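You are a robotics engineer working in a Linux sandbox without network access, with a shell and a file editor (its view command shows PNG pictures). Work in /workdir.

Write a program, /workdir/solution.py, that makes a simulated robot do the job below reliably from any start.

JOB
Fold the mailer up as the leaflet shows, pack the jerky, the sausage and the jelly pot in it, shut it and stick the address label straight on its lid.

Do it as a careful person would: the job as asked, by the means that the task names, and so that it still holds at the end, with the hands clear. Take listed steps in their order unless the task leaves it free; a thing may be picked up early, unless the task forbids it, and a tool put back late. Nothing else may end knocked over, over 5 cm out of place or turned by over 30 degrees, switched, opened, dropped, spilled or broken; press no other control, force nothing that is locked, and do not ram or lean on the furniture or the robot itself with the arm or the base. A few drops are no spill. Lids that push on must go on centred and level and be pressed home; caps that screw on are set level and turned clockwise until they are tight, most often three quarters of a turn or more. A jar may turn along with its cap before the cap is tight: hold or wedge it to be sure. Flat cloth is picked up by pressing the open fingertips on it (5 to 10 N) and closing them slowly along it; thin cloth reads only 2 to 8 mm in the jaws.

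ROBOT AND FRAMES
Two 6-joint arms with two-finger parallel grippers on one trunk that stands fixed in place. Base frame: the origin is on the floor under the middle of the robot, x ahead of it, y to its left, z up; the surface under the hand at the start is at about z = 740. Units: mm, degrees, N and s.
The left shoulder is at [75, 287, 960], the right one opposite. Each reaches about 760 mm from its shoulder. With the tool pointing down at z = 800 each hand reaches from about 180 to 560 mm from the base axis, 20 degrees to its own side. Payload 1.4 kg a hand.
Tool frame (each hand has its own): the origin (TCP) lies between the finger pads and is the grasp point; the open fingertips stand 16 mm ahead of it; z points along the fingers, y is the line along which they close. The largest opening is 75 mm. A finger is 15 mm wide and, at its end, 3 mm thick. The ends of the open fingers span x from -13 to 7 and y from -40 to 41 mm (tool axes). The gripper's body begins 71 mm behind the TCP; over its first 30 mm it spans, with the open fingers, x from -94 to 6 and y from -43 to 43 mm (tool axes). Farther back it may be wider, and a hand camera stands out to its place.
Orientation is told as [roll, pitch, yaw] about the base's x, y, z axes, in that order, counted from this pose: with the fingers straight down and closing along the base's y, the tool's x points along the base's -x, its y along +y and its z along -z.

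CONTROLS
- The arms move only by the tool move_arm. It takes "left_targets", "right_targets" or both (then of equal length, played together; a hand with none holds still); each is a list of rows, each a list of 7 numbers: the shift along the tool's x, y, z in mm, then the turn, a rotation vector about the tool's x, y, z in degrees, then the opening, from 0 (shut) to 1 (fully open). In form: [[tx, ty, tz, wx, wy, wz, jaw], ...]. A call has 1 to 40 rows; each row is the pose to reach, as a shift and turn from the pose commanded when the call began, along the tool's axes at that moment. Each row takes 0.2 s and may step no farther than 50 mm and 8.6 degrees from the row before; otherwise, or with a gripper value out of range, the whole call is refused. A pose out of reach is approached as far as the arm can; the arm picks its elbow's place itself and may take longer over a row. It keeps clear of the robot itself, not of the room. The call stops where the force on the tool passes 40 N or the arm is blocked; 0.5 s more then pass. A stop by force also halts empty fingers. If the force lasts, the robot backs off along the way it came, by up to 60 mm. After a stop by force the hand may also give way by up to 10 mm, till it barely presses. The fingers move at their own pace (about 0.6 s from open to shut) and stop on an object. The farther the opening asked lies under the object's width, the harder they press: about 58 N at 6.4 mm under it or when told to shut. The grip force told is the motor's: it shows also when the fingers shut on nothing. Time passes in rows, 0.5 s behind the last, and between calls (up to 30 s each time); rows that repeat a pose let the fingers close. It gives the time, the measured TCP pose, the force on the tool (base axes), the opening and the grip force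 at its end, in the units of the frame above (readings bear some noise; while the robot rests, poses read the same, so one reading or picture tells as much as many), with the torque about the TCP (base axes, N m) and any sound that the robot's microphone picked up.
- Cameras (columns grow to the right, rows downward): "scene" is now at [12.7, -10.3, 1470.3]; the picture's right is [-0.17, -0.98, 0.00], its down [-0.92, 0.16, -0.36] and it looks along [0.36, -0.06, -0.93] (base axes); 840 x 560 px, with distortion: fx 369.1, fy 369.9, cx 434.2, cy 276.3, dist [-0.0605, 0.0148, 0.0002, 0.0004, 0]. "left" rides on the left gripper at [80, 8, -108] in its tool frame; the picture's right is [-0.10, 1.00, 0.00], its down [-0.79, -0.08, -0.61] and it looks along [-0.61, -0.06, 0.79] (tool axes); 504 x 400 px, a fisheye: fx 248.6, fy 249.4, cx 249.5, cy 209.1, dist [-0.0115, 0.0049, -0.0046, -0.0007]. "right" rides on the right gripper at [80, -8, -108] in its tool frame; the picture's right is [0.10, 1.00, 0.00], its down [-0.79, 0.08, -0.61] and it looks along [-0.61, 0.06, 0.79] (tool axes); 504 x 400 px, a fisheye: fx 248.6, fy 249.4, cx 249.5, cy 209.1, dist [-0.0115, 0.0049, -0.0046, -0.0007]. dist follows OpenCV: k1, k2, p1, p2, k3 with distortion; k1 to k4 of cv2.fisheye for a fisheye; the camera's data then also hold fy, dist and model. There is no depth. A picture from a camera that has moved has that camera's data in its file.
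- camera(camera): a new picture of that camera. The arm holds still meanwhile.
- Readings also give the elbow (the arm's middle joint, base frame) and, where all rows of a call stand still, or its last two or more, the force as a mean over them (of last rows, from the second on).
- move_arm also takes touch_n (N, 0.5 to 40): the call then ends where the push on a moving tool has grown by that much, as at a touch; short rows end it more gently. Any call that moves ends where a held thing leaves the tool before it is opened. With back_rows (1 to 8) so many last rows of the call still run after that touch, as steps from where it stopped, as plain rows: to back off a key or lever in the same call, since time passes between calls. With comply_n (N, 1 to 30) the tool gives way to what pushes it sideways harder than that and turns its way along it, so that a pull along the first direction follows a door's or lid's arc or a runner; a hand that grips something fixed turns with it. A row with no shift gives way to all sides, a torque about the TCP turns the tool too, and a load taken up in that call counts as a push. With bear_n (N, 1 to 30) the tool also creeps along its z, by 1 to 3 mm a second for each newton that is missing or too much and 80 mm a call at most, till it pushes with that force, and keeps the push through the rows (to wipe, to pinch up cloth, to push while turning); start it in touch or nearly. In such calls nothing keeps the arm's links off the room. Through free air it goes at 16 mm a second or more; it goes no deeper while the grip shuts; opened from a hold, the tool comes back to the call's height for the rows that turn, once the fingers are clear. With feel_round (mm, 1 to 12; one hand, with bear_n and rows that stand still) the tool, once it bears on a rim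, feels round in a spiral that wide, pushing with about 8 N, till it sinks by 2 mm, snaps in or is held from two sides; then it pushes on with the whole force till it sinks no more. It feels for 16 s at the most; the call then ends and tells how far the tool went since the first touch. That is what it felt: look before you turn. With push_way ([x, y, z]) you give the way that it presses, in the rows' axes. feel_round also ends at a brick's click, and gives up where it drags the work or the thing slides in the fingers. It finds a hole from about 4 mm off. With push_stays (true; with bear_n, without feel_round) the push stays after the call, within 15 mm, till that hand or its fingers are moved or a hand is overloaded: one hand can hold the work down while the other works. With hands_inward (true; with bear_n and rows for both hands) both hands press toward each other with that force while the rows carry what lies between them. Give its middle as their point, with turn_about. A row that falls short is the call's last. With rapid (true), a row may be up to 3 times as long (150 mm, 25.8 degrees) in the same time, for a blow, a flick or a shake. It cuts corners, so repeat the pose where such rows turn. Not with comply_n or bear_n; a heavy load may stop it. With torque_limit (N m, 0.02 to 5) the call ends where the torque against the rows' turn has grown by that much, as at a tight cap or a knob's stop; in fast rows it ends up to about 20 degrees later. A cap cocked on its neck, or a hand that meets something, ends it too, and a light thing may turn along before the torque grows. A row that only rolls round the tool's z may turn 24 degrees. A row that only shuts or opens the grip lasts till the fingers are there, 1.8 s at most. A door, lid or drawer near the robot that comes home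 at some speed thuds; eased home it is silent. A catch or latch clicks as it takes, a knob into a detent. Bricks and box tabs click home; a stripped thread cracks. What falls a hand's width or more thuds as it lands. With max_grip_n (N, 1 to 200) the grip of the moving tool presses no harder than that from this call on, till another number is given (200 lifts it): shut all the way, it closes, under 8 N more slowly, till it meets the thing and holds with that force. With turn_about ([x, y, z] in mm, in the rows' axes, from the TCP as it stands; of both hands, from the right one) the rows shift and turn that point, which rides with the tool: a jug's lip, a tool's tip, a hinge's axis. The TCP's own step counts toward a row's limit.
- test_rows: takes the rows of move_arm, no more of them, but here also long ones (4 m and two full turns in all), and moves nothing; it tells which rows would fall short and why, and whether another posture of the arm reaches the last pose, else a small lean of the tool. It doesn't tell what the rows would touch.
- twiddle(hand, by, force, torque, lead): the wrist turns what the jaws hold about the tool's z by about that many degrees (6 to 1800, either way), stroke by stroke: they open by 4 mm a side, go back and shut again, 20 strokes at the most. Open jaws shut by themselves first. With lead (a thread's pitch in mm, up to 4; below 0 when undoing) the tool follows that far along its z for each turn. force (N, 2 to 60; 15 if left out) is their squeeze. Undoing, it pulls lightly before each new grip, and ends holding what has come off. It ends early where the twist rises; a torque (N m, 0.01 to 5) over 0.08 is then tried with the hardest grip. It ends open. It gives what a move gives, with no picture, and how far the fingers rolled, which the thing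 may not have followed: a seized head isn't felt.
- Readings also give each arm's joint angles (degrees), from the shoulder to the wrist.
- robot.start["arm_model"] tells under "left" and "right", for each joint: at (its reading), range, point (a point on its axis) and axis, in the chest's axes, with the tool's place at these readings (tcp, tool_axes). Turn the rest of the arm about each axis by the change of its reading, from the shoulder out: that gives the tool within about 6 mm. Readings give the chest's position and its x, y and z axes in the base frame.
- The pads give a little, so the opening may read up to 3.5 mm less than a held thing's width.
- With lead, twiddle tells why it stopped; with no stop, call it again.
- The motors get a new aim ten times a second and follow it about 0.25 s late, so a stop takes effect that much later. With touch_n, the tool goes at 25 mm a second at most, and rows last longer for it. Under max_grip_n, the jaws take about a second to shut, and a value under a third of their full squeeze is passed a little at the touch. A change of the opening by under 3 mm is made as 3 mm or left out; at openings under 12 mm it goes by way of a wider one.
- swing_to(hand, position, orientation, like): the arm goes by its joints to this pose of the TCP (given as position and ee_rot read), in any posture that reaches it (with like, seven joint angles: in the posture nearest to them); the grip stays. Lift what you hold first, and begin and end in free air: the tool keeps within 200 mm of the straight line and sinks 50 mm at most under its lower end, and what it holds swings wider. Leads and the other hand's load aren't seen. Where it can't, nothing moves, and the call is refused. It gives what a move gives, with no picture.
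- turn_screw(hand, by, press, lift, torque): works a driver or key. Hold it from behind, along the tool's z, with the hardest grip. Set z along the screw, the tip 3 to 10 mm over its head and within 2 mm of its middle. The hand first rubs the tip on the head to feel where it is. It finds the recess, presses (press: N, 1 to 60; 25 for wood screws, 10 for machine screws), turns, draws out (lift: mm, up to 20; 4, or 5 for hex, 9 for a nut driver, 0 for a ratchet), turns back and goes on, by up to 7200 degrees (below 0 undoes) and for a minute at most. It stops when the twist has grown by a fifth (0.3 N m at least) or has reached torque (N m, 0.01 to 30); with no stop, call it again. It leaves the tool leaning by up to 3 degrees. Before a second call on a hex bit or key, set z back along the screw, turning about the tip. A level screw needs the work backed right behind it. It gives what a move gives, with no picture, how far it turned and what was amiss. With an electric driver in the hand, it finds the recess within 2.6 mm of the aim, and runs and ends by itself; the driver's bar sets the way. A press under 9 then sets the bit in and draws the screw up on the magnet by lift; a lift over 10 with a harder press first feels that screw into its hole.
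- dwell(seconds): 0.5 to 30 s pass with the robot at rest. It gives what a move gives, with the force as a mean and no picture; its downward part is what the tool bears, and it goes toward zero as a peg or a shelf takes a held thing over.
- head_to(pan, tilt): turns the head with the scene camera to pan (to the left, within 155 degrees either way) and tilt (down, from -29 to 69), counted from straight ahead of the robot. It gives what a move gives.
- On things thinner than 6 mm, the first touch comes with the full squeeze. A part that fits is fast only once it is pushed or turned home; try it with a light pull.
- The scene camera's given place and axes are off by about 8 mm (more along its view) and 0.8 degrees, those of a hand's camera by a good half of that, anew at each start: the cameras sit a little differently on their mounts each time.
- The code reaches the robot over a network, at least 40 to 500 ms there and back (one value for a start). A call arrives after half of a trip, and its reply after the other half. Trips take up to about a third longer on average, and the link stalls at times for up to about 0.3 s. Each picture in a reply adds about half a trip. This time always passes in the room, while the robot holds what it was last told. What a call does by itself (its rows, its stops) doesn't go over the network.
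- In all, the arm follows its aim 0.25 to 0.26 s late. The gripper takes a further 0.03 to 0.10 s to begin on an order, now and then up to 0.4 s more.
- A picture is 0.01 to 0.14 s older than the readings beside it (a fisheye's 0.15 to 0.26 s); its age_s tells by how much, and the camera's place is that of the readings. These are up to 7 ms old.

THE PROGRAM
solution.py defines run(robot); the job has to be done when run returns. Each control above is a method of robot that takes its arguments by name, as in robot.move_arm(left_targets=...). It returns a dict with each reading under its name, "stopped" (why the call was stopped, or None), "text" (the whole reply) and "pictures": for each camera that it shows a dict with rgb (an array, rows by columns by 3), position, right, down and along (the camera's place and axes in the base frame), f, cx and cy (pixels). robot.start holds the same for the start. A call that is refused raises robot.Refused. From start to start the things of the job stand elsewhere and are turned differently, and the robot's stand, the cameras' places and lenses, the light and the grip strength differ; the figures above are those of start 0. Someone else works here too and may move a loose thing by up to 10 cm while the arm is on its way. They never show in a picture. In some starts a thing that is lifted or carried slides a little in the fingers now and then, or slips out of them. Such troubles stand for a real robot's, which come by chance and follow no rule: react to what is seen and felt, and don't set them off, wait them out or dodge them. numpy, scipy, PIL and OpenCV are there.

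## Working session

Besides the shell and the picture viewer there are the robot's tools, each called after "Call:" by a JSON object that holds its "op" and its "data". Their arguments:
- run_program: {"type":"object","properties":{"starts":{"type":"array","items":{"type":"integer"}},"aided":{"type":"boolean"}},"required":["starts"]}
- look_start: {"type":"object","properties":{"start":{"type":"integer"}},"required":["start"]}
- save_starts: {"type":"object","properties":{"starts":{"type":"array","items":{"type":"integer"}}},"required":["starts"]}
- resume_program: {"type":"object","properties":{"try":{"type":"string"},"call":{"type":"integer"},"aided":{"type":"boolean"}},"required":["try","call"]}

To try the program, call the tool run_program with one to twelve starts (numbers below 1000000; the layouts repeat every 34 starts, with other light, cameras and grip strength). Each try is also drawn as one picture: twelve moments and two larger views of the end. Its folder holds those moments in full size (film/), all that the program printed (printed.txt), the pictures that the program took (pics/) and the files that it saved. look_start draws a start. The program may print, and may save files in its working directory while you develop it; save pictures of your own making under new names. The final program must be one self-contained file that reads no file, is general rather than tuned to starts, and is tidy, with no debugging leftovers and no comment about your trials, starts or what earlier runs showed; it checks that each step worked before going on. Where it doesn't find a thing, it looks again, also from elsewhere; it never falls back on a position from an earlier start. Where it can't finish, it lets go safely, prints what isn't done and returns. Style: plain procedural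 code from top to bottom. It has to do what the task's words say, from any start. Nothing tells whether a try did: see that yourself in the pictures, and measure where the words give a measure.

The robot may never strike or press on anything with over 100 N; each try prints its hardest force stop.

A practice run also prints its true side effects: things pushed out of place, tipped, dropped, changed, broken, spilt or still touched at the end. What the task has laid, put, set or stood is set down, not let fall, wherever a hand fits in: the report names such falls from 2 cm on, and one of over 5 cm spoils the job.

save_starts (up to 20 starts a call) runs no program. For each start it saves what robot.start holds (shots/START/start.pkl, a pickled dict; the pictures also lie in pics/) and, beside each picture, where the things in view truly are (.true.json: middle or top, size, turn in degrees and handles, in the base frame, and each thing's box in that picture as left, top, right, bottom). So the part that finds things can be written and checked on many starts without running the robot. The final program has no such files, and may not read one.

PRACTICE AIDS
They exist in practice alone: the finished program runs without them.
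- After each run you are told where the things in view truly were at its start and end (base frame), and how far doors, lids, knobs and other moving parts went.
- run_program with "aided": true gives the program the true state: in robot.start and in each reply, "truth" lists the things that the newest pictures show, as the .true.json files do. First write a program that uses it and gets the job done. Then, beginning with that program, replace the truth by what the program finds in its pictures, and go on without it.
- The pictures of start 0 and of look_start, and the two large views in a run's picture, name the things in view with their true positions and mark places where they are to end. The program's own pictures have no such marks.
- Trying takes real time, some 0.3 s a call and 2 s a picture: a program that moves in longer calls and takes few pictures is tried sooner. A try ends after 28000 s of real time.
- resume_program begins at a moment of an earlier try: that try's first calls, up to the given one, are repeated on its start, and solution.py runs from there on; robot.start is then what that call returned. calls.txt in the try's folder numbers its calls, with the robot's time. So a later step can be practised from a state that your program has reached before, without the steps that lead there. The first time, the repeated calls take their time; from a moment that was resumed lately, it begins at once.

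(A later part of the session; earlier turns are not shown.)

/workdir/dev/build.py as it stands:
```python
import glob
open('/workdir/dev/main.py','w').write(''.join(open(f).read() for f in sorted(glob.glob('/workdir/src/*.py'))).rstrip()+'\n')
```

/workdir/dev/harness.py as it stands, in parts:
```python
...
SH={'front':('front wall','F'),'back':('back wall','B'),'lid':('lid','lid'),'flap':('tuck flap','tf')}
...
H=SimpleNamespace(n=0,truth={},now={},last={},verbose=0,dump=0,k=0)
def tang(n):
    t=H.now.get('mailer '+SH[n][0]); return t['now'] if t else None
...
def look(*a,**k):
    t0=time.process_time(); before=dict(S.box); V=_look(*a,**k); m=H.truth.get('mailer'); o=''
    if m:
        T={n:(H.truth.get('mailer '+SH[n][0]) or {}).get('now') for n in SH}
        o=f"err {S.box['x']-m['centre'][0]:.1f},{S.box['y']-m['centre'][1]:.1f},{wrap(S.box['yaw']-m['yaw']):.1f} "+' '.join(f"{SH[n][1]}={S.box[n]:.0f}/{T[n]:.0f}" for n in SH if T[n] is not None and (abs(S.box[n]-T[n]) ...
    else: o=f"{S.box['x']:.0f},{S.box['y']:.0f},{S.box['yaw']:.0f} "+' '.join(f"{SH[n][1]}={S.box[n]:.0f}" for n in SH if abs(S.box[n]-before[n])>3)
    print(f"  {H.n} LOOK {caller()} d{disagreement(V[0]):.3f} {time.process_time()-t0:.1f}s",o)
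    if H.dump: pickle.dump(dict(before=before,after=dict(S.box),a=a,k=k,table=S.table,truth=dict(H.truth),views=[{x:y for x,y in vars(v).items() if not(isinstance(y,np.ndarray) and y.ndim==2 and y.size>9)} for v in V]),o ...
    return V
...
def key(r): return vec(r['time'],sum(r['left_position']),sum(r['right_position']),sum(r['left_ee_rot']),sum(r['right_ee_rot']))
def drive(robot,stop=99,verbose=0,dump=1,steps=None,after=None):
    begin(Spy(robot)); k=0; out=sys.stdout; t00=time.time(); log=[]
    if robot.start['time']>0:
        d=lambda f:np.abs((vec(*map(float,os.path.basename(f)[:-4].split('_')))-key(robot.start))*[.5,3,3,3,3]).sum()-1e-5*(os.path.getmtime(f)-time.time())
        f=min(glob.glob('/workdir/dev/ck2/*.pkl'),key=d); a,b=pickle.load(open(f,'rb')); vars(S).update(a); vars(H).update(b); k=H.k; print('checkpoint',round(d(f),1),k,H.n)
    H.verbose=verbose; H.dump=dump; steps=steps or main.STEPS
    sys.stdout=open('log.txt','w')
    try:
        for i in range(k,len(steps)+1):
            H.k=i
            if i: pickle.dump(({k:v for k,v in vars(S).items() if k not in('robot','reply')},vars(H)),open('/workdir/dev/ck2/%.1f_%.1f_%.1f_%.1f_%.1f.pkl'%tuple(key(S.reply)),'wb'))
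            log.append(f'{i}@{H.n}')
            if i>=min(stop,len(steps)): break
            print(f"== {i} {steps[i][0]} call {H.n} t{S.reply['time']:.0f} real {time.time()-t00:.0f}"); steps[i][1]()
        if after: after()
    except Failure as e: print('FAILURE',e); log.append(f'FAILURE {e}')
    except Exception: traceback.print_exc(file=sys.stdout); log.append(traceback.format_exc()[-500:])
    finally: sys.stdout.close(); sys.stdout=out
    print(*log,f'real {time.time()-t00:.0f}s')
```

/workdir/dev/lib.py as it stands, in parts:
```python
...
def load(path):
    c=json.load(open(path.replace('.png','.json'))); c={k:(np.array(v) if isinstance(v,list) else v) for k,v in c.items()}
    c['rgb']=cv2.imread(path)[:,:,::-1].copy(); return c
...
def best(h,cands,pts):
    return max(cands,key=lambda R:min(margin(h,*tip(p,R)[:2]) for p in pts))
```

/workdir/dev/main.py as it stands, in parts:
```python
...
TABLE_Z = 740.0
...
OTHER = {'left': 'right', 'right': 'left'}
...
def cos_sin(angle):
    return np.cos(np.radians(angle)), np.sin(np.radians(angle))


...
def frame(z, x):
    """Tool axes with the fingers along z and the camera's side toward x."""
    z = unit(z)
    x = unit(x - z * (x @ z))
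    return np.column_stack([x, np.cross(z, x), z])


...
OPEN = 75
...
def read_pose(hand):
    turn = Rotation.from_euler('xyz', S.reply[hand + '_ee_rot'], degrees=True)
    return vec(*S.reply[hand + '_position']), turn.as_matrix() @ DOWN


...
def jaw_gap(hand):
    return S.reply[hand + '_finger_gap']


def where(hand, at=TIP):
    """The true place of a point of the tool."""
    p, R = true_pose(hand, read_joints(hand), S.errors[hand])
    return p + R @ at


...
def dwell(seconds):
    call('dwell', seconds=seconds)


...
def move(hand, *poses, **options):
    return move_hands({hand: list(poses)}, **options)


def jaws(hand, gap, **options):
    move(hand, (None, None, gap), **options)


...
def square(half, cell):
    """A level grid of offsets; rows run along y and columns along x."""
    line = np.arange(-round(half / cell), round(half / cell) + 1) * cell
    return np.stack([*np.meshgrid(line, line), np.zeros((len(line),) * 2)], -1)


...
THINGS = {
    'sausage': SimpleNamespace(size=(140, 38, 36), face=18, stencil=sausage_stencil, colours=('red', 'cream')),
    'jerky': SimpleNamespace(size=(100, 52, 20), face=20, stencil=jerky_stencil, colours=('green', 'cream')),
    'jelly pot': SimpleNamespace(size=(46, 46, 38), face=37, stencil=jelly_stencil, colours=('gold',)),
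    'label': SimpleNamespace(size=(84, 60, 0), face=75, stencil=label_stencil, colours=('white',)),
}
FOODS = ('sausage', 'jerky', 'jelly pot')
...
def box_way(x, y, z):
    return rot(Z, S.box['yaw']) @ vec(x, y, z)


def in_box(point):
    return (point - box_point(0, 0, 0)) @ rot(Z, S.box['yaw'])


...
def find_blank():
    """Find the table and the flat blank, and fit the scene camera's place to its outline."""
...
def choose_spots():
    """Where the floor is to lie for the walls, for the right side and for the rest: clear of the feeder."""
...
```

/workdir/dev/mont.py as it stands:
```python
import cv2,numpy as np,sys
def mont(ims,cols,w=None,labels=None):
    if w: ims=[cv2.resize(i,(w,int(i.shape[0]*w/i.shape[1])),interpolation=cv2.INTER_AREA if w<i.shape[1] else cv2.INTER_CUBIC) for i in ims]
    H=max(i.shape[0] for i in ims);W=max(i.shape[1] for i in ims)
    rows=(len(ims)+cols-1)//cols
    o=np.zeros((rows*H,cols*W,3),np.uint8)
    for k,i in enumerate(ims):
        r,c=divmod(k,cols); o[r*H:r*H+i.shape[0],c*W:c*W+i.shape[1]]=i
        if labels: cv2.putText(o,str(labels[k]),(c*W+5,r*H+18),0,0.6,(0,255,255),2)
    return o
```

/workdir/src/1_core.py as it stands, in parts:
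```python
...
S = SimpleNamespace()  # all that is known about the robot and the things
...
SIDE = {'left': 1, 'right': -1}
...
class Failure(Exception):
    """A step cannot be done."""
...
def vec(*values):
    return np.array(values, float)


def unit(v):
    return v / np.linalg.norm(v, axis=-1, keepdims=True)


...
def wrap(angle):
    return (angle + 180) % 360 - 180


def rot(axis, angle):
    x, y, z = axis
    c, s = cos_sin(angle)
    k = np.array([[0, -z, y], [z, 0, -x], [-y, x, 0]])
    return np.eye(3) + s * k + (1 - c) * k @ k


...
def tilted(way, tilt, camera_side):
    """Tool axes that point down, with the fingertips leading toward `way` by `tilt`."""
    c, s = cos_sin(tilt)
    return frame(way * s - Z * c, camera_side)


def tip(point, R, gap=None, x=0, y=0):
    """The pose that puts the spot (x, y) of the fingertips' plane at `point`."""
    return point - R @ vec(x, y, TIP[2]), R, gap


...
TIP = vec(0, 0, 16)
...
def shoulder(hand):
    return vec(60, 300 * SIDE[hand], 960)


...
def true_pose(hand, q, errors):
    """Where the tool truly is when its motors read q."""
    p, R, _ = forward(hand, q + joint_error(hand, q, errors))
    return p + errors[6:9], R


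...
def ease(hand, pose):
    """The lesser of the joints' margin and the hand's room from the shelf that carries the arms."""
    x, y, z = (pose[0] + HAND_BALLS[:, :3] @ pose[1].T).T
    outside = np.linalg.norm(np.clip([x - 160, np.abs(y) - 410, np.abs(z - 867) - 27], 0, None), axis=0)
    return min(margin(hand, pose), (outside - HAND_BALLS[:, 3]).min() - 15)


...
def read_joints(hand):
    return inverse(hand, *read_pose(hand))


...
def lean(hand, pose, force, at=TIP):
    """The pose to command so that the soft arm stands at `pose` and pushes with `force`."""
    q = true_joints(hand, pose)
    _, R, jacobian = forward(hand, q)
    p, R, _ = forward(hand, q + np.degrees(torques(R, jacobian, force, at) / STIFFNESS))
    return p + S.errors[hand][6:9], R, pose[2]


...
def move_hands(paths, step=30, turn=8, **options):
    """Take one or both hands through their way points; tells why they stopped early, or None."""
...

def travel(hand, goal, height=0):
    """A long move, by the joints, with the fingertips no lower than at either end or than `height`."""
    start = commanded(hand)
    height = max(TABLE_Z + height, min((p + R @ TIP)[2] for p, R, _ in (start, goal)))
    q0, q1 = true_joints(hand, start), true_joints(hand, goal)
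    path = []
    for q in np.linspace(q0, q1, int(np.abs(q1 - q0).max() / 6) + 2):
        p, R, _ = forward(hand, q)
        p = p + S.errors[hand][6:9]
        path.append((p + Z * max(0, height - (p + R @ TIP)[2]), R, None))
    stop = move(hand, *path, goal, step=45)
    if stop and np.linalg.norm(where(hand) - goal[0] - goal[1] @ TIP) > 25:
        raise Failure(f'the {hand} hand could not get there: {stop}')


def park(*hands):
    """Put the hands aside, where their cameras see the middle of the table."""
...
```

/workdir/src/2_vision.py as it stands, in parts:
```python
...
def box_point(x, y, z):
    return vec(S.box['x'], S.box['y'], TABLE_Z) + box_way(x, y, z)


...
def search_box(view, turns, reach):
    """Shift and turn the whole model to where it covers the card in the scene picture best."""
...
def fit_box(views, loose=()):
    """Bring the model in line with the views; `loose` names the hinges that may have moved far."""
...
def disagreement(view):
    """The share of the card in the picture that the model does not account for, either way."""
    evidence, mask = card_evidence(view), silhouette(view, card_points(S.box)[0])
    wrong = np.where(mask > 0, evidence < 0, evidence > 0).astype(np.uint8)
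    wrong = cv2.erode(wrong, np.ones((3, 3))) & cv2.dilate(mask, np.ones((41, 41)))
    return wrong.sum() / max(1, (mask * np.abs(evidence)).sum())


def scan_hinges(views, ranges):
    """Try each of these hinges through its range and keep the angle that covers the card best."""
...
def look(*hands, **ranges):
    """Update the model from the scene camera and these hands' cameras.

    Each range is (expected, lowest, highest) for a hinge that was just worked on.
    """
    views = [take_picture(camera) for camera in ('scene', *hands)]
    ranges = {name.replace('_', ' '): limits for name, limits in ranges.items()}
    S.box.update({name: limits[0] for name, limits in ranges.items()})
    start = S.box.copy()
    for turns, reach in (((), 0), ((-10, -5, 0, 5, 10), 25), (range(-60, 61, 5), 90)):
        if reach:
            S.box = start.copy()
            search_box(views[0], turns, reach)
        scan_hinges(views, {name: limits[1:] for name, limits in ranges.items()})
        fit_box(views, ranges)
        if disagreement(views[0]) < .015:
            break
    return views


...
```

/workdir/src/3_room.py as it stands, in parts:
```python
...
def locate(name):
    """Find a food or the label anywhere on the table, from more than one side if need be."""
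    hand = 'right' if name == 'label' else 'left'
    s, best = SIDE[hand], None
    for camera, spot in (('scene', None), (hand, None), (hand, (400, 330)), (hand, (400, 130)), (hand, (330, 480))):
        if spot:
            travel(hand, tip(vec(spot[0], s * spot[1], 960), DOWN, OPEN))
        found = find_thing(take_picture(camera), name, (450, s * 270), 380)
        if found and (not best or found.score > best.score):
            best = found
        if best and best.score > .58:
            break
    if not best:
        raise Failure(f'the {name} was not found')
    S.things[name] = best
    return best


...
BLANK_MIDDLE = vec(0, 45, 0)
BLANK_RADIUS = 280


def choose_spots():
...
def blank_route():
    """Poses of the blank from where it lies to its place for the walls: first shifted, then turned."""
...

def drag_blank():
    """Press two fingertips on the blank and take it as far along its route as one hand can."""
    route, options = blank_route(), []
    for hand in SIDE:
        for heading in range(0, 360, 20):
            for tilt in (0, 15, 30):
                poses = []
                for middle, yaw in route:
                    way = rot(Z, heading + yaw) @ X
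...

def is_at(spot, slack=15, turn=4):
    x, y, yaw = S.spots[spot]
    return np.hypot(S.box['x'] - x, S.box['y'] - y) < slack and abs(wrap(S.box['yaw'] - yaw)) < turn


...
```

View /workdir/dev/a.png

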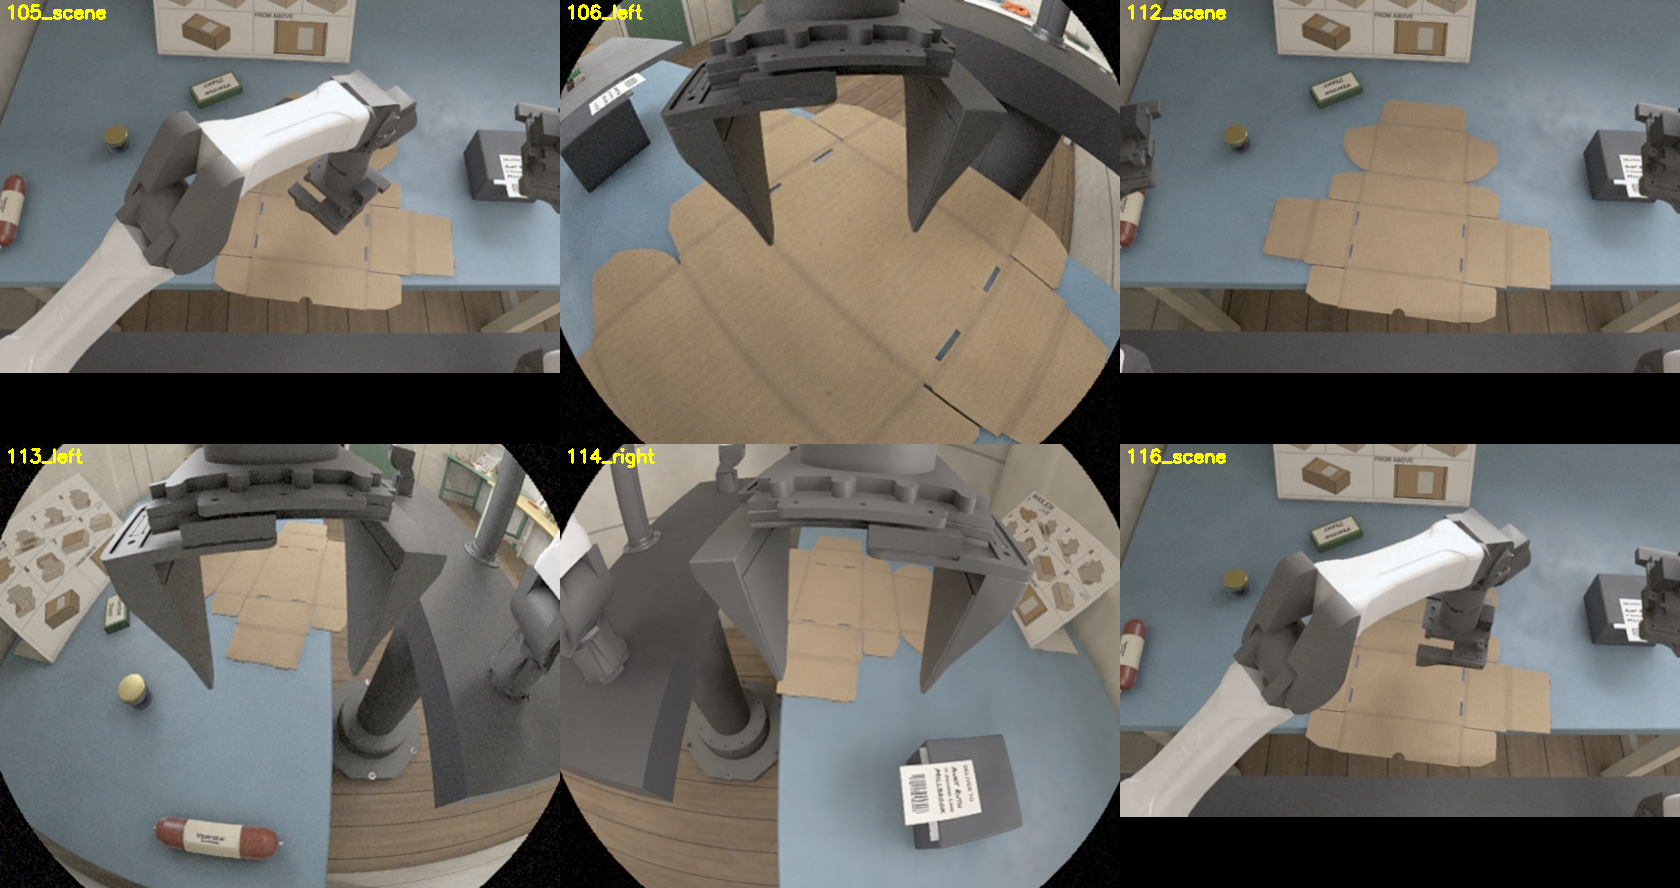

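```bash
cd /workdir && python - <<'EOF'
import re
p='src/3_room.py'; s=open(p).read()
a=s.index('def drag_blank():'); b=s.index('def is_at(')
new='''def drag_poses(points, route):
    """Both hands' poses with their fingertips on two points of the blank, as far as they can follow its route."""
    poses = []
    for middle, yaw in route:
        spots = {hand: middle + rot(Z, yaw) @ (vec(*point, 3) - BLANK_MIDDLE) for hand, point in zip(SIDE, points)}
        apart = spots['left'] - spots['right']
        if apart[1] < 120 or np.linalg.norm(apart) < 185 or min(spot[0] for spot in spots.values()) < S.table.front + 20:
            break
        pair = {hand: tip(spot, tilted(-SIDE[hand] * unit(apart), 20, rot(Z, -35 * SIDE[hand]) @ (shoulder(hand) - spot) * (1, 1, 0)), 0)
                for hand, spot in spots.items()}
        if min(ease(hand, (p + lift * Z, R)) for hand, (p, R, _) in pair.items() for lift in (0, 60)) < 10:
            break
        poses.append(pair)
    return poses


def drag_blank():
    """Press both hands on the blank and take it as far along its route as they can."""
    route = blank_route()
    poses = max((drag_poses((a, b), route) for a in DRAG_POINTS for b in DRAG_POINTS),
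                key=lambda poses: poses and len(poses) + min(300, np.linalg.norm(
                    poses[0]['left'][0] - poses[0]['right'][0])) / 100 or 0)
    if len(poses) < 2:
        raise Failure('the blank lies out of reach')
    for hand, (p, R, _) in poses[0].items():
        travel(hand, (p + 60 * Z, R, 0), 100)
    look('left', 'right')
    if np.linalg.norm(box_point(*BLANK_MIDDLE) - route[0][0]) < 10:
        move_hands({hand: [(p + 10 * Z, R, 0), lean(hand, (p, R, 0), -6 * Z)] for hand, (p, R, _) in poses[0].items()}, step=12)
        move_hands({hand: [lean(hand, b[hand], 3 * unit(b[hand][0] + b[hand][1] @ TIP - a[hand][0] - a[hand][1] @ TIP + 1e-6) - 6 * Z)
                           for a, b in zip(poses, poses[1:])] for hand in SIDE}, step=15)
        lift_off('left', 'right')
        middle, yaw = route[len(poses) - 1]
        S.box['x'], S.box['y'], _ = middle - rot(Z, yaw) @ BLANK_MIDDLE
        S.box['yaw'] = wrap(yaw)
    park('left', 'right')
    look('left', 'right')


'''
s=s[:a]+new+s[b:]
s=s.replace("BLANK_RADIUS = 280\n","BLANK_RADIUS = 280\nDRAG_POINTS = [(x, y) for x in (-65, 65) for y in (-96, 0, 96, 165, 220, 280)] + [(x, 0) for x in (-210, -135, 135, 210)]\n")
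s=s.replace("def is_at(spot, slack=15, turn=4):","def is_at(spot, slack=15, turn=5):")
s=s.replace("if best and best.score > .58:","if best and best.score > .5:")
s=s.replace("""    s, best = SIDE[hand], None
    for camera, spot in (('scene', None), (hand, None), (hand, (400, 330)), (hand, (400, 130)), (hand, (330, 480))):""","""    s, best = SIDE[hand], None
    for camera, spot in (('scene', None), (hand, None), (hand, (400, 330)), (hand, (400, 130)), (hand, (330, 480))):""")
open(p,'w').write(s)

p='src/1_core.py'; s=open(p).read()
s=s.replace('''def travel(hand, goal, height=0):''','''def lift_off(*hands, height=100):
    """Take the push off these hands where they stand, and raise them."""
    poses = {hand: true_pose(hand, read_joints(hand), S.errors[hand]) for hand in hands}
    move_hands({hand: [(p + 3 * Z, R, None), (p + height * Z, R, None)] for hand, (p, R) in poses.items()}, step=20)


def travel(hand, goal, height=0):''')
open(p,'w').write(s)

p='src/2_vision.py'; s=open(p).read()
a=s.index("    start = S.box.copy()\n    for turns, reach in (((), 0)"); b=s.index("    return views\n",a)
s=s[:a]+'''    start, fits = S.box.copy(), []
    for turns, reach in (((), 0), ((-10, -5, 0, 5, 10), 25), (range(-60, 61, 5), 90), (range(0, 360, 6), 130)):
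        if reach:
            S.box = start.copy()
            search_box(views[0], turns, reach)
        scan_hinges(views, {name: limits[1:] for name, limits in ranges.items()})
        fit_box(views, ranges)
        fits.append((disagreement(views[0]) + .004 * len(fits), S.box))
        if fits[-1][0] < .015 + .004 * len(fits):
            break
    S.box = min(fits, key=lambda fit: fit[0])[1]
'''+s[b:]
open(p,'w').write(s)
EOF
python dev/build.py; cat dev/t12.py
```

```text
import sys; sys.path.insert(0,'/workdir/dev')
from main import *
import main,pickle,glob,json,time
np.set_printoptions(precision=0,suppress=True,linewidth=200)
class Rb:
    Refused=KeyError
    def camera(s,camera): return s.r
S.robot=Rb(); S.clicks=0; S.packed=[]; ims=[]
for s in range(34):
    S.errors={'scene':np.zeros(6),'left':np.zeros(15),'right':np.zeros(15)}
    st=pickle.load(open(f'shots/{s}/start.pkl','rb')); T={}
    for f in glob.glob(f'shots/{s}/pics/*.true.json'):
        for t in json.load(open(f))['things']: T[t['name']]=t
    S.robot.r=st; r=find_blank(); t0=time.time()
    S.things={n:SimpleNamespace(place=vec(*T[k]['centre'][:2],740),turn=T[k]['yaw']+90*(n=='label')) for n,k in zip(THINGS,FOODS+('address label',))}
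    choose_spots(); ko=work_area(); o=f"{s} {bool(r)} "+' '.join(f"{v[1]:.0f}" for v in S.spots.values())+f" x{S.spots['rest'][0]:.0f} "
    G=vec(500,0,740)+square(700,5); im=np.dstack([(ko(G)>0)*120+60]*3).astype(np.uint8); px=lambda P:((P[:,:2]-G[0,0,:2])/5).astype(np.int32)
    t=S.table; cv2.polylines(im,[px(vec([t.front,t.left],[t.back,t.left],[t.back,t.right],[t.front,t.right]))],True,(255,0,0)); cv2.polylines(im,[px(feeder_outline())],True,(0,0,0))
    for n in FOODS: cv2.polylines(im,[px(footprint(n))],True,(0,0,255))
    for _ in range(4):
        way=[n for n in FOODS if ko(closed_line(footprint(n),10)).min()<4]
        if not way: break
        for n in way:
            c=free_spot(n,ko)
            if c: break
        if not c: o+=f' STUCK{way} '+str([len(grasps(n,(0,10,20,30,40,50,-10,-20,-30))) for n in way]); break
        o+=f" {n[:4]}{c[1][:2]}t{np.degrees(np.arcsin(-c[0][2,0])):.0f}"; S.things[n].place=c[1]; S.things[n].turn+=c[2]
    o+=' | pack '+' '.join(str(len(grasps(n,(0,10,20)))) for n in FOODS)
    for n in FOODS: cv2.fillPoly(im,[px(footprint(n))],(0,200,0))
    ims.append(np.ascontiguousarray(im.transpose(1,0,2)[::-1,::-1][80:230]))
    print(o,f'{time.time()-t0:.0f}s')
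from mont import mont
cv2.imwrite('dev/a.png',mont(ims,6,281,[str(i) for i in range(34)]))
```

```bash
cd /workdir && cat > dev/t13.py <<'EOF'
import sys; sys.path.insert(0,'/workdir/dev')
from main import *
import main,pickle,glob,json,time
np.set_printoptions(precision=0,suppress=True,linewidth=200)
class Rb:
    Refused=KeyError
    def camera(s,camera): return s.r
S.robot=Rb(); S.clicks=0; S.packed=[]; L={}
for s in range(34):
    S.errors={'scene':np.zeros(6),'left':np.zeros(15),'right':np.zeros(15)}
    st=pickle.load(open(f'shots/{s}/start.pkl','rb')); T={}
    for f in glob.glob(f'shots/{s}/pics/*.true.json'):
        for t in json.load(open(f))['things']: T[t['name']]=t
    S.robot.r=st; r=find_blank()
    S.things={n:SimpleNamespace(place=vec(*T[k]['centre'][:2],740),turn=T[k]['yaw']+90*(n=='label')) for n,k in zip(THINGS,FOODS+('address label',))}
    L[s]=dict(box=dict(S.box),things=S.things,table=S.table)
pickle.dump(L,open('dev/layouts.pkl','wb'))
EOF
python dev/t13.py
cat > dev/t14.py <<'EOF'
import sys; sys.path.insert(0,'/workdir/dev')
from main import *
import pickle,time
S.errors={'scene':np.zeros(6),'left':np.zeros(15),'right':np.zeros(15)}
for s,d in pickle.load(open('dev/layouts.pkl','rb')).items():
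    vars(S).update(d); choose_spots(); t0=time.time(); o=f"{s} {S.box['x']:.0f},{S.box['y']:.0f},{S.box['yaw']:.0f} front {S.table.front:.0f} spots {S.spots['walls'][0]:.0f} "+','.join(f"{v[1]:.0f}" for v in S.spots.values())+' :'
    for k in range(6):
        if is_at('walls'): break
        route=blank_route(); poses=max((drag_poses((a, b), route) for a in DRAG_POINTS for b in DRAG_POINTS),key=len)
        o+=f" {len(poses)}/{len(route)}"
        if len(poses)<2: o+=' STUCK'; break
        middle,yaw=route[len(poses)-1]; S.box['x'],S.box['y'],_=middle-rot(Z,yaw)@BLANK_MIDDLE; S.box['yaw']=wrap(yaw)
    print(o,f'{time.time()-t0:.0f}s')
EOF
python dev/t14.py
```

```text
0 309,-111,-83 front 140 spots 385 -30,-30,-30 : 16/22 9/9 0s
1 407,-68,-122 front 220 spots 385 -30,-20,-30 : 22/30 11/11 0s
2 313,-48,-124 front 195 spots 385 -30,47,-30 : 19/28 12/12 0s
3 411,-240,-19 front 190 spots 385 -30,-18,-30 : 17/17 0s
4 374,107,-166 front 200 spots 385 10,126,-11 : 13/31 15/21 9/9 0s
5 412,-92,-65 front 235 spots 385 -30,60,-30 : 13/19 9/9 0s
6 387,-63,-110 front 280 spots 385 -30,66,-30 : 14/27 11/16 8/8 0s
7 341,-93,-147 front 205 spots 385 -30,-4,-30 : 16/34 13/21 11/11 0s
8 456,-100,132 front 245 spots 385 -30,38,-30 : 19/32 16/16 0s
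9 515,-1,119 front 195 spots 385 65,181,44 : 18/31 13/16 6/6 0s
10 460,-59,79 front 195 spots 385 45,159,44 : 21/24 6/6 0s
11 517,-54,37 front 220 spots 385 -17,99,-30 : 15/15 0s
12 392,-52,-109 front 265 spots 385 -30,24,-30 : 19/27 11/11 0s
13 394,-16,-129 front 210 spots 385 -30,79,-30 : 20/28 11/11 0s
14 410,-76,40 front 200 spots 385 -22,94,-30 : 12/12 0s
15 459,-47,-143 front 230 spots 385 -30,71,-30 : 16/34 13/21 11/11 0s
16 428,-11,-104 front 320 spots 400 -30,-25,-30 : 9/24 11/18 9/10 4/4 0s
17 418,-12,-80 front 275 spots 385 -30,-30,3 : 14/20 9/9 0s
18 285,-135,-91 front 200 spots 385 -30,-25,-30 : 18/26 11/11 0s
19 290,-165,-84 front 185 spots 385 -30,-16,-30 : 19/25 9/9 0s
20 472,-84,-115 front 225 spots 385 -30,39,-30 : 14/31 14/20 9/9 0s
21 435,-69,40 front 210 spots 385 -30,29,-30 : 11/11 0s
22 372,-62,-97 front 280 spots 385 -30,25,-30 : 16/24 11/11 0s
23 422,23,-114 front 275 spots 385 -22,94,-30 : 13/26 11/16 8/8 0s
24 386,-176,-79 front 200 spots 385 -30,-30,-30 : 17/25 11/11 0s
25 344,-82,-96 front 230 spots 385 -30,-30,-30 : 16/24 11/11 0s
26 439,-135,26 front 235 spots 385 -22,94,-30 : 13/13 0s
27 357,22,-65 front 230 spots 385 -21,95,-30 : 14/14 0s
28 478,-38,93 front 205 spots 385 -30,-0,-30 : 19/22 6/6 0s
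29 410,24,-69 front 230 spots 385 40,156,32 : 11/18 10/10 0s
30 373,19,-133 front 195 spots 385 -30,76,-30 : 13/27 11/17 9/9 0s
31 454,108,-109 front 315 spots 395 47,163,26 : 6/26 7/22 11/18 9/10 4/4 0s
32 454,2,-131 front 245 spots 385 -30,36,-30 : 12/30 13/21 11/11 0s
33 285,54,-59 front 200 spots 385 -13,103,-30 : 15/16 4/4 0s
```

```bash
cd /workdir && cat > src/4_fold.py <<'EOF'
# ---------------------------------------------------------------- lifting flat panels

def hold_down(hand, point, R, bias):
    """Press the floor on the table with shut fingertips."""
    travel(hand, tip(point + 110 * Z, R, 0))
    touch = tip(point + 4 * Z, R)
    move(hand, tip(point + 25 * Z, R), step=25)
    move(hand, touch, lean(hand, touch, -4 * Z), step=8)
    spot = vec(*point[:2], where(hand)[2])
    if spot[2] > TABLE_Z + 12:
        raise Failure(f'the {hand} hand did not get down to the floor of the mailer')
    for force in (19, 15, 12):
        if not move(hand, lean(hand, tip(spot, R), bias - force * Z), step=6):
            break


def toward_robot(way):
    across = np.cross(Z, way)
    return across if across[0] < 0 else -across


def hook(hand, edge, way, radius, first_lift, crease):
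    """Get shut fingertips under the free edge of a flat panel and lift it by 20 degrees.

    The edge is first raised by friction and let go, which leaves a gap under it for the second
    go. `crease` is the force that bends it. Gives a function for poses on the panel's underside.
    """
    camera_side = toward_robot(way)
    face = 3 * np.sign(frame(-Z, camera_side)[:, 1] @ way)

    def pose(ahead, height, push=0, lift=0, tilt=-8, back=0):
        R = rot(np.cross(Z, camera_side), back) @ tilted(way, tilt, camera_side)
        return lean(hand, tip(edge + ahead * way + height * Z, R, 0, y=face), push * way + lift * Z)

    def reached():
        offset = where(hand, vec(0, face, TIP[2])) - edge
        return offset @ way, offset[2]

    def creep_to_edge(aim):
        """The fingertips stick on the table, so they float just over it until the edge stops them."""
        height = ground + 1.5
        move(hand, pose(aim - 4, height + 3), pose(aim, height), step=6)
        for _ in range(14):
            ahead, over = reached()
            if aim - ahead > 12:
                break
            height += np.clip(ground + 1 - over, -1, 1)
            aim += 3.5 * (abs(ground + 1 - over) < .7 or aim - ahead > 6)
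            move(hand, pose(ahead, height, .17 * (aim - ahead)))
        ahead = reached()[0]
        move(hand, *[pose(ahead, ground, 1.5, -2.5)] * 2, pose(ahead, ground, 2.8, -1), step=4)
        return reached()[0]

    def on_arc(angle, reach, force=0, push=0, tilt=45, back=0, under=2):
        c, s = cos_sin(angle)
        return pose(start + radius - reach * c - under * s, ground + reach * s + under * (.75 - c),
                    push * c + force * s, force * c - push * s, tilt, back)

    travel(hand, pose(-18, 90))
    move(hand, pose(-18, 15), step=25)
    move(hand, pose(-16, 3), pose(-16, 0, 0, -3), step=8)
    ground = reached()[1]
    move(hand, pose(-16, ground + 5))
    start = creep_to_edge(-12)
    move(hand, *(pose(start, ground + first_lift + more, 2.8, 2.2) for more in (-1, 0)), step=3)
    move(hand, pose(start - 12, ground + first_lift + 2), step=10)
    start = creep_to_edge(start - 10)
    firm, yielding = max(2.8, crease), 10 if crease > 3 else 20
    arc = [on_arc(angle, radius, 1 + crease * min(1, angle / yielding), 2.8 if angle < 5 else firm, tilt, under=0)
           for angle, tilt in ((1, 0), (2, 10), (3, 20), (4, 30), (6, 40), (8, 45), (12, 45), (16, 45), (20, 45))]
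    move(hand, *arc[:6], step=5)
    move(hand, *arc[6:], step=8)
    return on_arc


# ---------------------------------------------------------------- front and back wall

def overbend(hand, on_arc, forces, tilt):
    """Bend a wall far over, and keep it there for a while, so that it springs back to upright."""
    move(hand, *(on_arc(angle, 55, force, tilt=tilt) for angle, force in zip((100, 115, 130), forces)), step=10)
    move(hand, on_arc(150, 55, forces[3], tilt=tilt), step=8)
    dwell(30)
    move(hand, on_arc(130, 55, 4, tilt=tilt), on_arc(105, 55, 2, tilt=tilt), on_arc(75, 55, tilt=tilt),
         on_arc(25, 55, tilt=55), step=15)


def fold_front_wall():
    for _ in range(5):
        way = box_way(0, 1, 0)
        hold_down('left', box_point(25, 25, 0), tilted(-way, 30, toward_robot(way)), -2.5 * way)
        on_arc = hook('right', box_point(25, -131, 0), way, 68, 4, 4.5)
        move('right', on_arc(30, 66, 4, 3), on_arc(45, 58, 4, 1), *(on_arc(angle, 54, 4.5) for angle in (60, 75, 85)), step=8)
        look('right', front=(80, 0, 110))
        if S.box['front'] > 45:
            overbend('right', on_arc, (5, 4, 6, 17), 45)
        move('right', on_arc(50, 160), step=25)
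        lift_off('left')
        park('left', 'right')
        look('left', 'right', front=(S.box['front'], 0, 110))
        if S.box['front'] > 60:
            return
    raise Failure('the front wall could not be folded up')


def fold_back_wall():
    """The lid is lifted by its flap; the fingertips then slide down it to the back wall."""
    for _ in range(5):
        way = box_way(0, -1, 0)
        hold_down('right', box_point(0, -24, 0), tilted(-way, 10, toward_robot(way)), -2.5 * way)
        on_arc = hook('left', box_point(0, 313, 0), way, 251, 35, 1.3)
        move('left', on_arc(22, 240, 1.5, 1, 60), on_arc(24, 212, 1.5, 1, 70), on_arc(28, 172, 2, 1, 70),
             on_arc(40, 160, 2, 0, 68), on_arc(55, 150, 2, 0, 66), on_arc(70, 140, 2, 0, 65), step=15)
        move('left', on_arc(68, 100, 2, 0, 65), on_arc(66, 54, 3, 1, 65), on_arc(85, 54, 5, 0, 60), step=12)
        look('left', back=(80, 0, 110), lid=(0, -40, 40))
        if S.box['back'] > 45:
            overbend('left', on_arc, (6, 7, 9, 19), 52)
        move('left', on_arc(20, 130, tilt=65), on_arc(22, 255, tilt=62), step=20)
        lift_off('right')
        park('left', 'right')
        look('left', 'right', back=(S.box['back'], 0, 110), lid=(S.box['lid'], -60, 40))
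        if S.box['back'] > 55:
            return
    raise Failure('the back wall could not be folded up')


def carry_to(spot):
    """Pinch the front wall and slide the mailer to a spot, in as many bites as it takes."""
    for _ in range(6):
        if is_at(spot, 12, 4):
            return
        start = vec(S.box['x'], S.box['y'], S.box['yaw'])
        change = S.spots[spot] - start
        change[2] = wrap(change[2])
        hand = 'right' if S.box['yaw'] > -75 or change[1] < 0 else 'left'
        along = 35 * np.sign(box_way(1, 0, 0) @ vec(-.5, SIDE[hand], 0)) * (abs(change[2]) > 10)

        def pinch(share, heading, height=38, y=-63):
            x0, y0, yaw = start + share * change
            return tip(vec(x0, y0, TABLE_Z) + rot(Z, yaw) @ vec(along, y, height), frame(-Z, rot(Z, yaw + heading) @ X))

        def stretch(heading):
            shares = np.linspace(0, 1, 13)
            fine = [min(ease(hand, pinch(share, heading, height)) for height in (38, 110)) > 5 for share in shares]
            return shares[:(fine + [False]).index(False)]

        heading = max((0, 180), key=lambda heading: len(stretch(heading)))
        shares = stretch(heading)
        if len(shares) < 2:
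            break
        travel(hand, (*pinch(0, heading, 110, -70)[:2], 60))
        move(hand, pinch(0, heading, 50, -70), pinch(0, heading), step=20)
        jaws(hand, 0, max_grip_n=30)
        move(hand, *(pinch(share, heading) for share in shares[1:]), step=15)
        jaws(hand, 45, max_grip_n=200)
        move(hand, pinch(shares[-1], heading, 110), step=25)
        S.box['x'], S.box['y'], S.box['yaw'] = start + shares[-1] * change
        park(hand)
        look('left', 'right', front=(85, 50, 110), back=(S.box['back'], 50, 110), lid=(S.box['lid'], -60, 40))
    raise Failure('the mailer could not be brought into place')


# ---------------------------------------------------------------- the sides

def hold_floor(side):
    s = -SIDE[side]
    R = rot(box_way(1, 0, 0), 15) @ tilted(box_way(s, 0, 0), 8, box_way(0, -1, 0))
    hold_down(OTHER[side], box_point(-45 * s, -15, 0), R, box_way(s, 0, 0))


def fold_ear(side, wall):
    """Push an ear round, low down, until it nearly lies against its wall; it springs back to square."""
    s, e = -SIDE[side], 1 if wall == 'back' else -1
    c, n = cos_sin(S.box[wall])
    up, inward = vec(0, e * c, n), vec(0, -e * n, c)

    def on_ear(angle, force=0, off=(0, 0, 0), reach=35):
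        if wall == 'back':
            R = rot(Z, -s * np.interp(angle, (45, 130), (0, 35))) @ tilted(box_way(-s, 0, 0), 45, box_way(0, -1, 0))
        else:
            R = rot(box_way(1, 0, 0), np.interp(angle, (20, 60), (15, 0))) @ tilted(box_way(-s, 0, 0), 30, box_way(-s, -.3, 0))
        c, n = cos_sin(angle)
        point = vec(97.5 * s, 61.5 * e, 1.5) + 14 * up + reach * (c * s * X + n * inward) + vec(s, e, 1) * off
        return lean(side, tip(box_point(*point), R, 0, x=7), force * box_way(*(c * inward - n * s * X)))

    travel(side, on_ear(0, 0, (50, 25, 100) if wall == 'back' else (0, 22, 100)))
    move(side, *[on_ear(0, 0, (50, 25, 3))] * (wall == 'back'), on_ear(0, 0, (0, 22, 0)), step=20)
    move(side, on_ear(0, 2), on_ear(20, 3), on_ear(45, 2.5), *(on_ear(angle, 2) for angle in (70, 95, 120, 135, 150 + 4 * e)), step=10)
    dwell(8)
    move(side, on_ear(130, 1), on_ear(100), on_ear(70), on_ear(50, reach=50), step=15)
    move(side, on_ear(50, 0, (30, 0, 90), 50), step=25)


def right_back_wall(side):
    """Push the lid forward from behind, which leaves the back wall standing more upright."""
    s = -SIDE[side]
    R = rot(Z, -12 * s) @ tilted(box_way(-s, 0, 0), 55, box_way(0, -1, 0))

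    def at(x, y, z, force=0):
        return lean(side, tip(box_point(x * s, y, z), R, 0, x=7), box_way(0, -force, 0))

    travel(side, at(190, 110, 110))
    move(side, at(175, 128, 45), at(95, 135, 42), step=20)
    move(side, at(95, 122, 85, .5), at(95, 95, 110, 1), at(95, 62, 120, 1.5), at(95, 40, 114, 2), step=10)
    dwell(3)
    move(side, at(95, 62, 120), at(95, 90, 115), at(190, 90, 130), step=15)


def right_front_wall(side):
    s = -SIDE[side]
    R = rot(box_way(1, 0, 0), 10) @ tilted(box_way(-s, 0, 0), 20, box_way(-s, -.7, 0))

    def at(y, z, force=0):
        return lean(side, tip(box_point(80 * s, y, z), R, 0), box_way(0, force, 0))

    travel(side, at(-105, 110))
    move(side, at(-105, 45), at(-80, 45), at(-64, 45, 1.5), step=15)
    move(side, at(-95, 50), at(-95, 110), step=20)


def raise_side(side):
    """Stand the side's outer and inner wall up as one; the fingertips stay behind the inner wall."""
    s = -SIDE[side]
    for _ in range(5):
        on_arc = hook(side, box_point(246 * s, -8, 0), box_way(-s, 0, 0), 145, 20, 1.8)
        move(side, *(on_arc(angle, reach, force, push, tilt, np.interp(angle, (20, 75), (0, 25))) for angle, reach, force, push, tilt in (
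            (30, 138, 1.5, 1, 50), (45, 125, 1.5, 0, 50), (60, 118, 1.5, 0, 45), (75, 118, 2, 0, 45), (88, 118, 2, 0, 45))), step=12)
        look(side, **{side + '_outer': (75, 0, 100), side + '_top': (8, 0, 40), side + '_inner': (8, 0, 40)})
        if S.box[side + ' outer'] > 40:
            p, R, _ = on_arc(90, 122)
            return in_box(p + R @ TIP)[0] * s - 105.8
    raise Failure(f'the {side} side could not be lifted')


def roll_side(side, shift):
    """Roll the inner wall over the ears between the jaws, and press its tabs into their slots."""
    s = -SIDE[side]
    inward, front = box_way(-s, 0, 0), box_way(0, -1, 0)

    def rolling(angle, tilt, force, gap):
        c, n = cos_sin(angle)
        R = rot(box_way(1, 0, 0), np.interp(angle, (150, 225), (25, 45))) @ tilted(inward, tilt, front)
        finger = np.sign(R[:, 1] @ inward) * gap / 2
        x = np.interp(angle, (90, 180, 270), (100.9, 98.5, 94)) + 50 * c + np.interp(angle, (90, 180, 270), (4, 2, 1.5)) * n
        point = box_point(s * (shift + x), np.interp(angle, (150, 225), (-8, 30)), np.interp(angle, (180, 270), (74, 70)) + 50 * n - 2 * c)
        return lean(side, tip(point, R, gap, y=finger), force * (inward * n + Z * c), vec(0, finger, TIP[2]))

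    def astride(height, down, gap, outward=0):
        point = box_point(s * (shift + 97.5 + max(gap - 10, 0) / 2 * (outward > 0)), 35, height)
        pose = lean(side, tip(point, rot(box_way(1, 0, 0), 45) @ frame(-Z, front), gap), -down * Z, vec(8, 0, -65))
        return lean(side, pose, -outward * inward)

    move(side, *(rolling(90, 45, 2.5, gap) for gap in range(0, 76, 15)), step=10)
    move(side, rolling(105, 42, 4, 75), rolling(120, 36, 4, 75), rolling(135, 28, 4, 75), step=10)
    move(side, rolling(150, 18, 4, 75), rolling(165, 8, 4, 75), rolling(185, 0, 4, 72), step=10)
    move(side, rolling(200, 0, 3, 62), rolling(212, 0, 3, 52), rolling(225, 0, 2, 44), step=6)
    move(side, rolling(240, 0, 1, 34), rolling(250, 0, 1, 28), step=6)
    move(side, astride(18, 5, 28), step=5)
    jaws(side, 0)
    move(side, astride(18, 15, 0, 5), step=6)
    move(side, astride(18, 15, 20, 5))
    move(side, astride(18, 20, 20, 4), step=8)
    move(side, astride(25, 0, 35), step=8)
    move(side, astride(115, 0, 35), step=20)


def look_at_ears(side):
    look('left', 'right', **{f'{side}_{wall}_ear': (85, 0, 130) for wall in ('front', 'back')},
         front=(S.box['front'], 50, 110), back=(S.box['back'], 50, 110), lid=(S.box['lid'], -60, 40))


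def fold_ears(side):
    carry_to('right' if side == 'right' else 'rest')
    hold_floor(side)
    for wall in ('back', 'front'):
        fold_ear(side, wall)
    look_at_ears(side)
    if side == 'right':
        right_back_wall(side)
        right_front_wall(side)
        look_at_ears(side)


def fold_side(side):
    roll_side(side, raise_side(side))
    lift_off(OTHER[side])
    park('left', 'right')
    S.box.update({side + ' outer': 90, side + ' top': 90, side + ' inner': 90, 'front': 88, 'back': 88,
                  side + ' front ear': 90, side + ' back ear': 90})
    look('left', 'right', lid=(S.box['lid'] - 10, -60, 40))


EOF
cat > src/9_run.py <<'EOF'
# ---------------------------------------------------------------- the job

STEPS = (
    ('finding the blank', calibrate),
    ('making room', make_room),
    ('laying out the blank', lay_out_blank),
    ('folding up the front wall', fold_front_wall),
    ('folding up the back wall', fold_back_wall),
    ('turning', lambda: carry_to('right')),
    ('folding in the right ears', lambda: fold_ears('right')),
    ('locking the right side', lambda: fold_side('right')),
    ('folding in the left ears', lambda: fold_ears('left')),
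    ('locking the left side', lambda: fold_side('left')),
)


def begin(robot):
    S.robot, S.reply = robot, robot.start
    S.command = {hand: (*read_pose(hand), min(OPEN, jaw_gap(hand))) for hand in SIDE}
    S.errors = {'scene': np.zeros(6), 'left': np.zeros(15), 'right': np.zeros(15)}
    S.adrift, S.things, S.packed, S.clicks = set(SIDE), {}, [], 0
EOF
python dev/build.py
python - <<'EOF'
p='/workdir/dev/harness.py'; s=open(p).read()
s=s.replace("    if H.dump: pickle.dump(","    est=dict(S.box)\n    if H.cheat:\n        for n in SH:\n            if tang(n) is not None or SH[n][0] and H.truth.get('mailer '+SH[n][0]): S.box[n]=H.truth['mailer '+SH[n][0]]['now']\n    if H.dump: pickle.dump(").replace("after=dict(S.box),a=a","after=est,a=a")
s=s.replace("steps=None,after=None):","steps=None,after=None,cheat=0):").replace("H.verbose=verbose;","H.verbose=verbose; H.cheat=cheat;")
open(p,'w').write(s)
EOF
cat > solution.py <<'EOF'
import sys; sys.path.insert(0,'/workdir/dev')
from harness import *
def run(robot): drive(robot,stop=5,cheat=1)
EOF
```

```text
(no output)
```

Call:
{"op": "resume_program", "data": {"try": "076_start22", "call": 85, "aided": true}}

```text
start 22: the program ran to its end; ended at 546 s after 230 calls; force stops 0; side effects: none; picture: runs/077_start22/film.png
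truly, at the start (base frame, mm): mailer middle [369.0, -66.0, 741.0], turned -97.0 degrees; jerky middle [688.0, 123.0, 750.0], turned 118.0 degrees; mailer inside top [373.0, -67.0, 743.0], turned -97.0 degrees; sausage middle [394.0, 423.0, 758.0], turned -101.0 degrees; jelly pot middle [535.0, 221.0, 759.0], turned 132.0 degrees; address label middle [440.0, -423.0, 815.0], turned -92.0 degrees; mailer front wall middle [274.0, -55.0, 741.0], turned to 0.0 degrees (shut 90.0, open 0.0); mailer right front ear middle [260.0, -180.0, 741.0], turned to -0.0 degrees (shut 90.0, open 0.0); mailer right outer wall middle [353.0, -201.0, 741.0], turned to 0.0 degrees (shut 90.0, open 0.0); mailer right wall top middle [349.0, -239.0, 741.0], turned to 0.0 degrees (shut 90.0, open 0.0); mailer back wall middle [464.0, -78.0, 741.0], turned to -0.0 degrees (shut 90.0, open 0.0); mailer left front ear middle [290.0, 69.0, 741.0], turned to -0.0 degrees (shut 90.0, open 0.0); mailer right back ear middle [448.0, -202.0, 741.0], turned to 0.0 degrees (shut 90.0, open 0.0); mailer left outer wall middle [385.0, 68.0, 741.0], turned to 0.0 degrees (shut 90.0, open 0.0); mailer left inner wall middle [394.0, 143.0, 741.0], turned to 0.0 degrees (shut 90.0, open 0.0); mailer right inner wall middle [344.0, -276.0, 741.0], turned to 0.0 degrees (shut 90.0, open 0.0)
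truly, at the end (base frame, mm): mailer middle [386.0, -24.0, 741.0], turned -3.0 degrees; jerky middle [688.0, 123.0, 750.0], turned 118.0 degrees; mailer inside top [386.0, -20.0, 743.0], turned -3.0 degrees; sausage middle [397.0, 471.0, 758.0], turned -176.0 degrees; jelly pot middle [551.0, 301.0, 759.0], turned 132.0 degrees; address label middle [440.0, -423.0, 815.0], turned -92.0 degrees; mailer tuck flap middle [396.0, 148.0, 926.0], turned to -1.4 degrees (shut 90.0, open 0.0); label feeder middle [481.0, -424.0, 777.0], turned -92.0 degrees; mailer left lid wing middle [277.0, 97.0, 856.0], turned to 0.0 degrees (shut 90.0, open 0.0); mailer lid middle [392.0, 90.0, 855.0], turned to -26.7 degrees (shut 90.0, open 0.0); mailer front wall middle [382.0, -87.0, 776.0], turned to 87.1 degrees (shut 90.0, open 0.0); mailer left front ear middle [258.0, -87.0, 774.0], turned to -14.3 degrees (shut 90.0, open 0.0); mailer right lid wing middle [507.0, 84.0, 856.0], turned to 0.0 degrees (shut 90.0, open 0.0); mailer left back ear middle [265.0, 54.0, 773.0], turned to -5.4 degrees (shut 90.0, open 0.0); mailer right front ear middle [506.0, -101.0, 774.0], turned to -14.3 degrees (shut 90.0, open 0.0); mailer back wall middle [390.0, 45.0, 775.0], turned to 77.7 degrees (shut 90.0, open 0.0)
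truly, parts that move: mailer front wall turns from 90 (shut) to 0 (open) degrees: 0 at the start, 0 to 147.5 on the way, 87.1 at the end; mailer right front ear turns from 90 (shut) to 0 (open) degrees: -0 at the start, -29.7 to -0 on the way, -14.3 at the end; mailer right outer wall turns from 90 (shut) to 0 (open) degrees: 0 at the start, 0 to 0 on the way, -0 at the end; mailer right wall top turns from 90 (shut) to 0 (open) degrees: 0 at the start, 0 to 0.1 on the way, 0.1 at the end; mailer back wall turns from 90 (shut) to 0 (open) degrees: -0 at the start, -0 to 142.5 on the way, 77.7 at the end; mailer left front ear turns from 90 (shut) to 0 (open) degrees: -0 at the start, -29.7 to -0 on the way, -14.3 at the end; mailer right back ear turns from 90 (shut) to 0 (open) degrees: 0 at the start, -16.8 to 0.1 on the way, -5.4 at the end; mailer left outer wall turns from 90 (shut) to 0 (open) degrees: 0 at the start, -0.1 to 0 on the way, -0 at the end
checkpoint 0.7 2 85
2@85 3@163 4@264 5@315 real 507s
```

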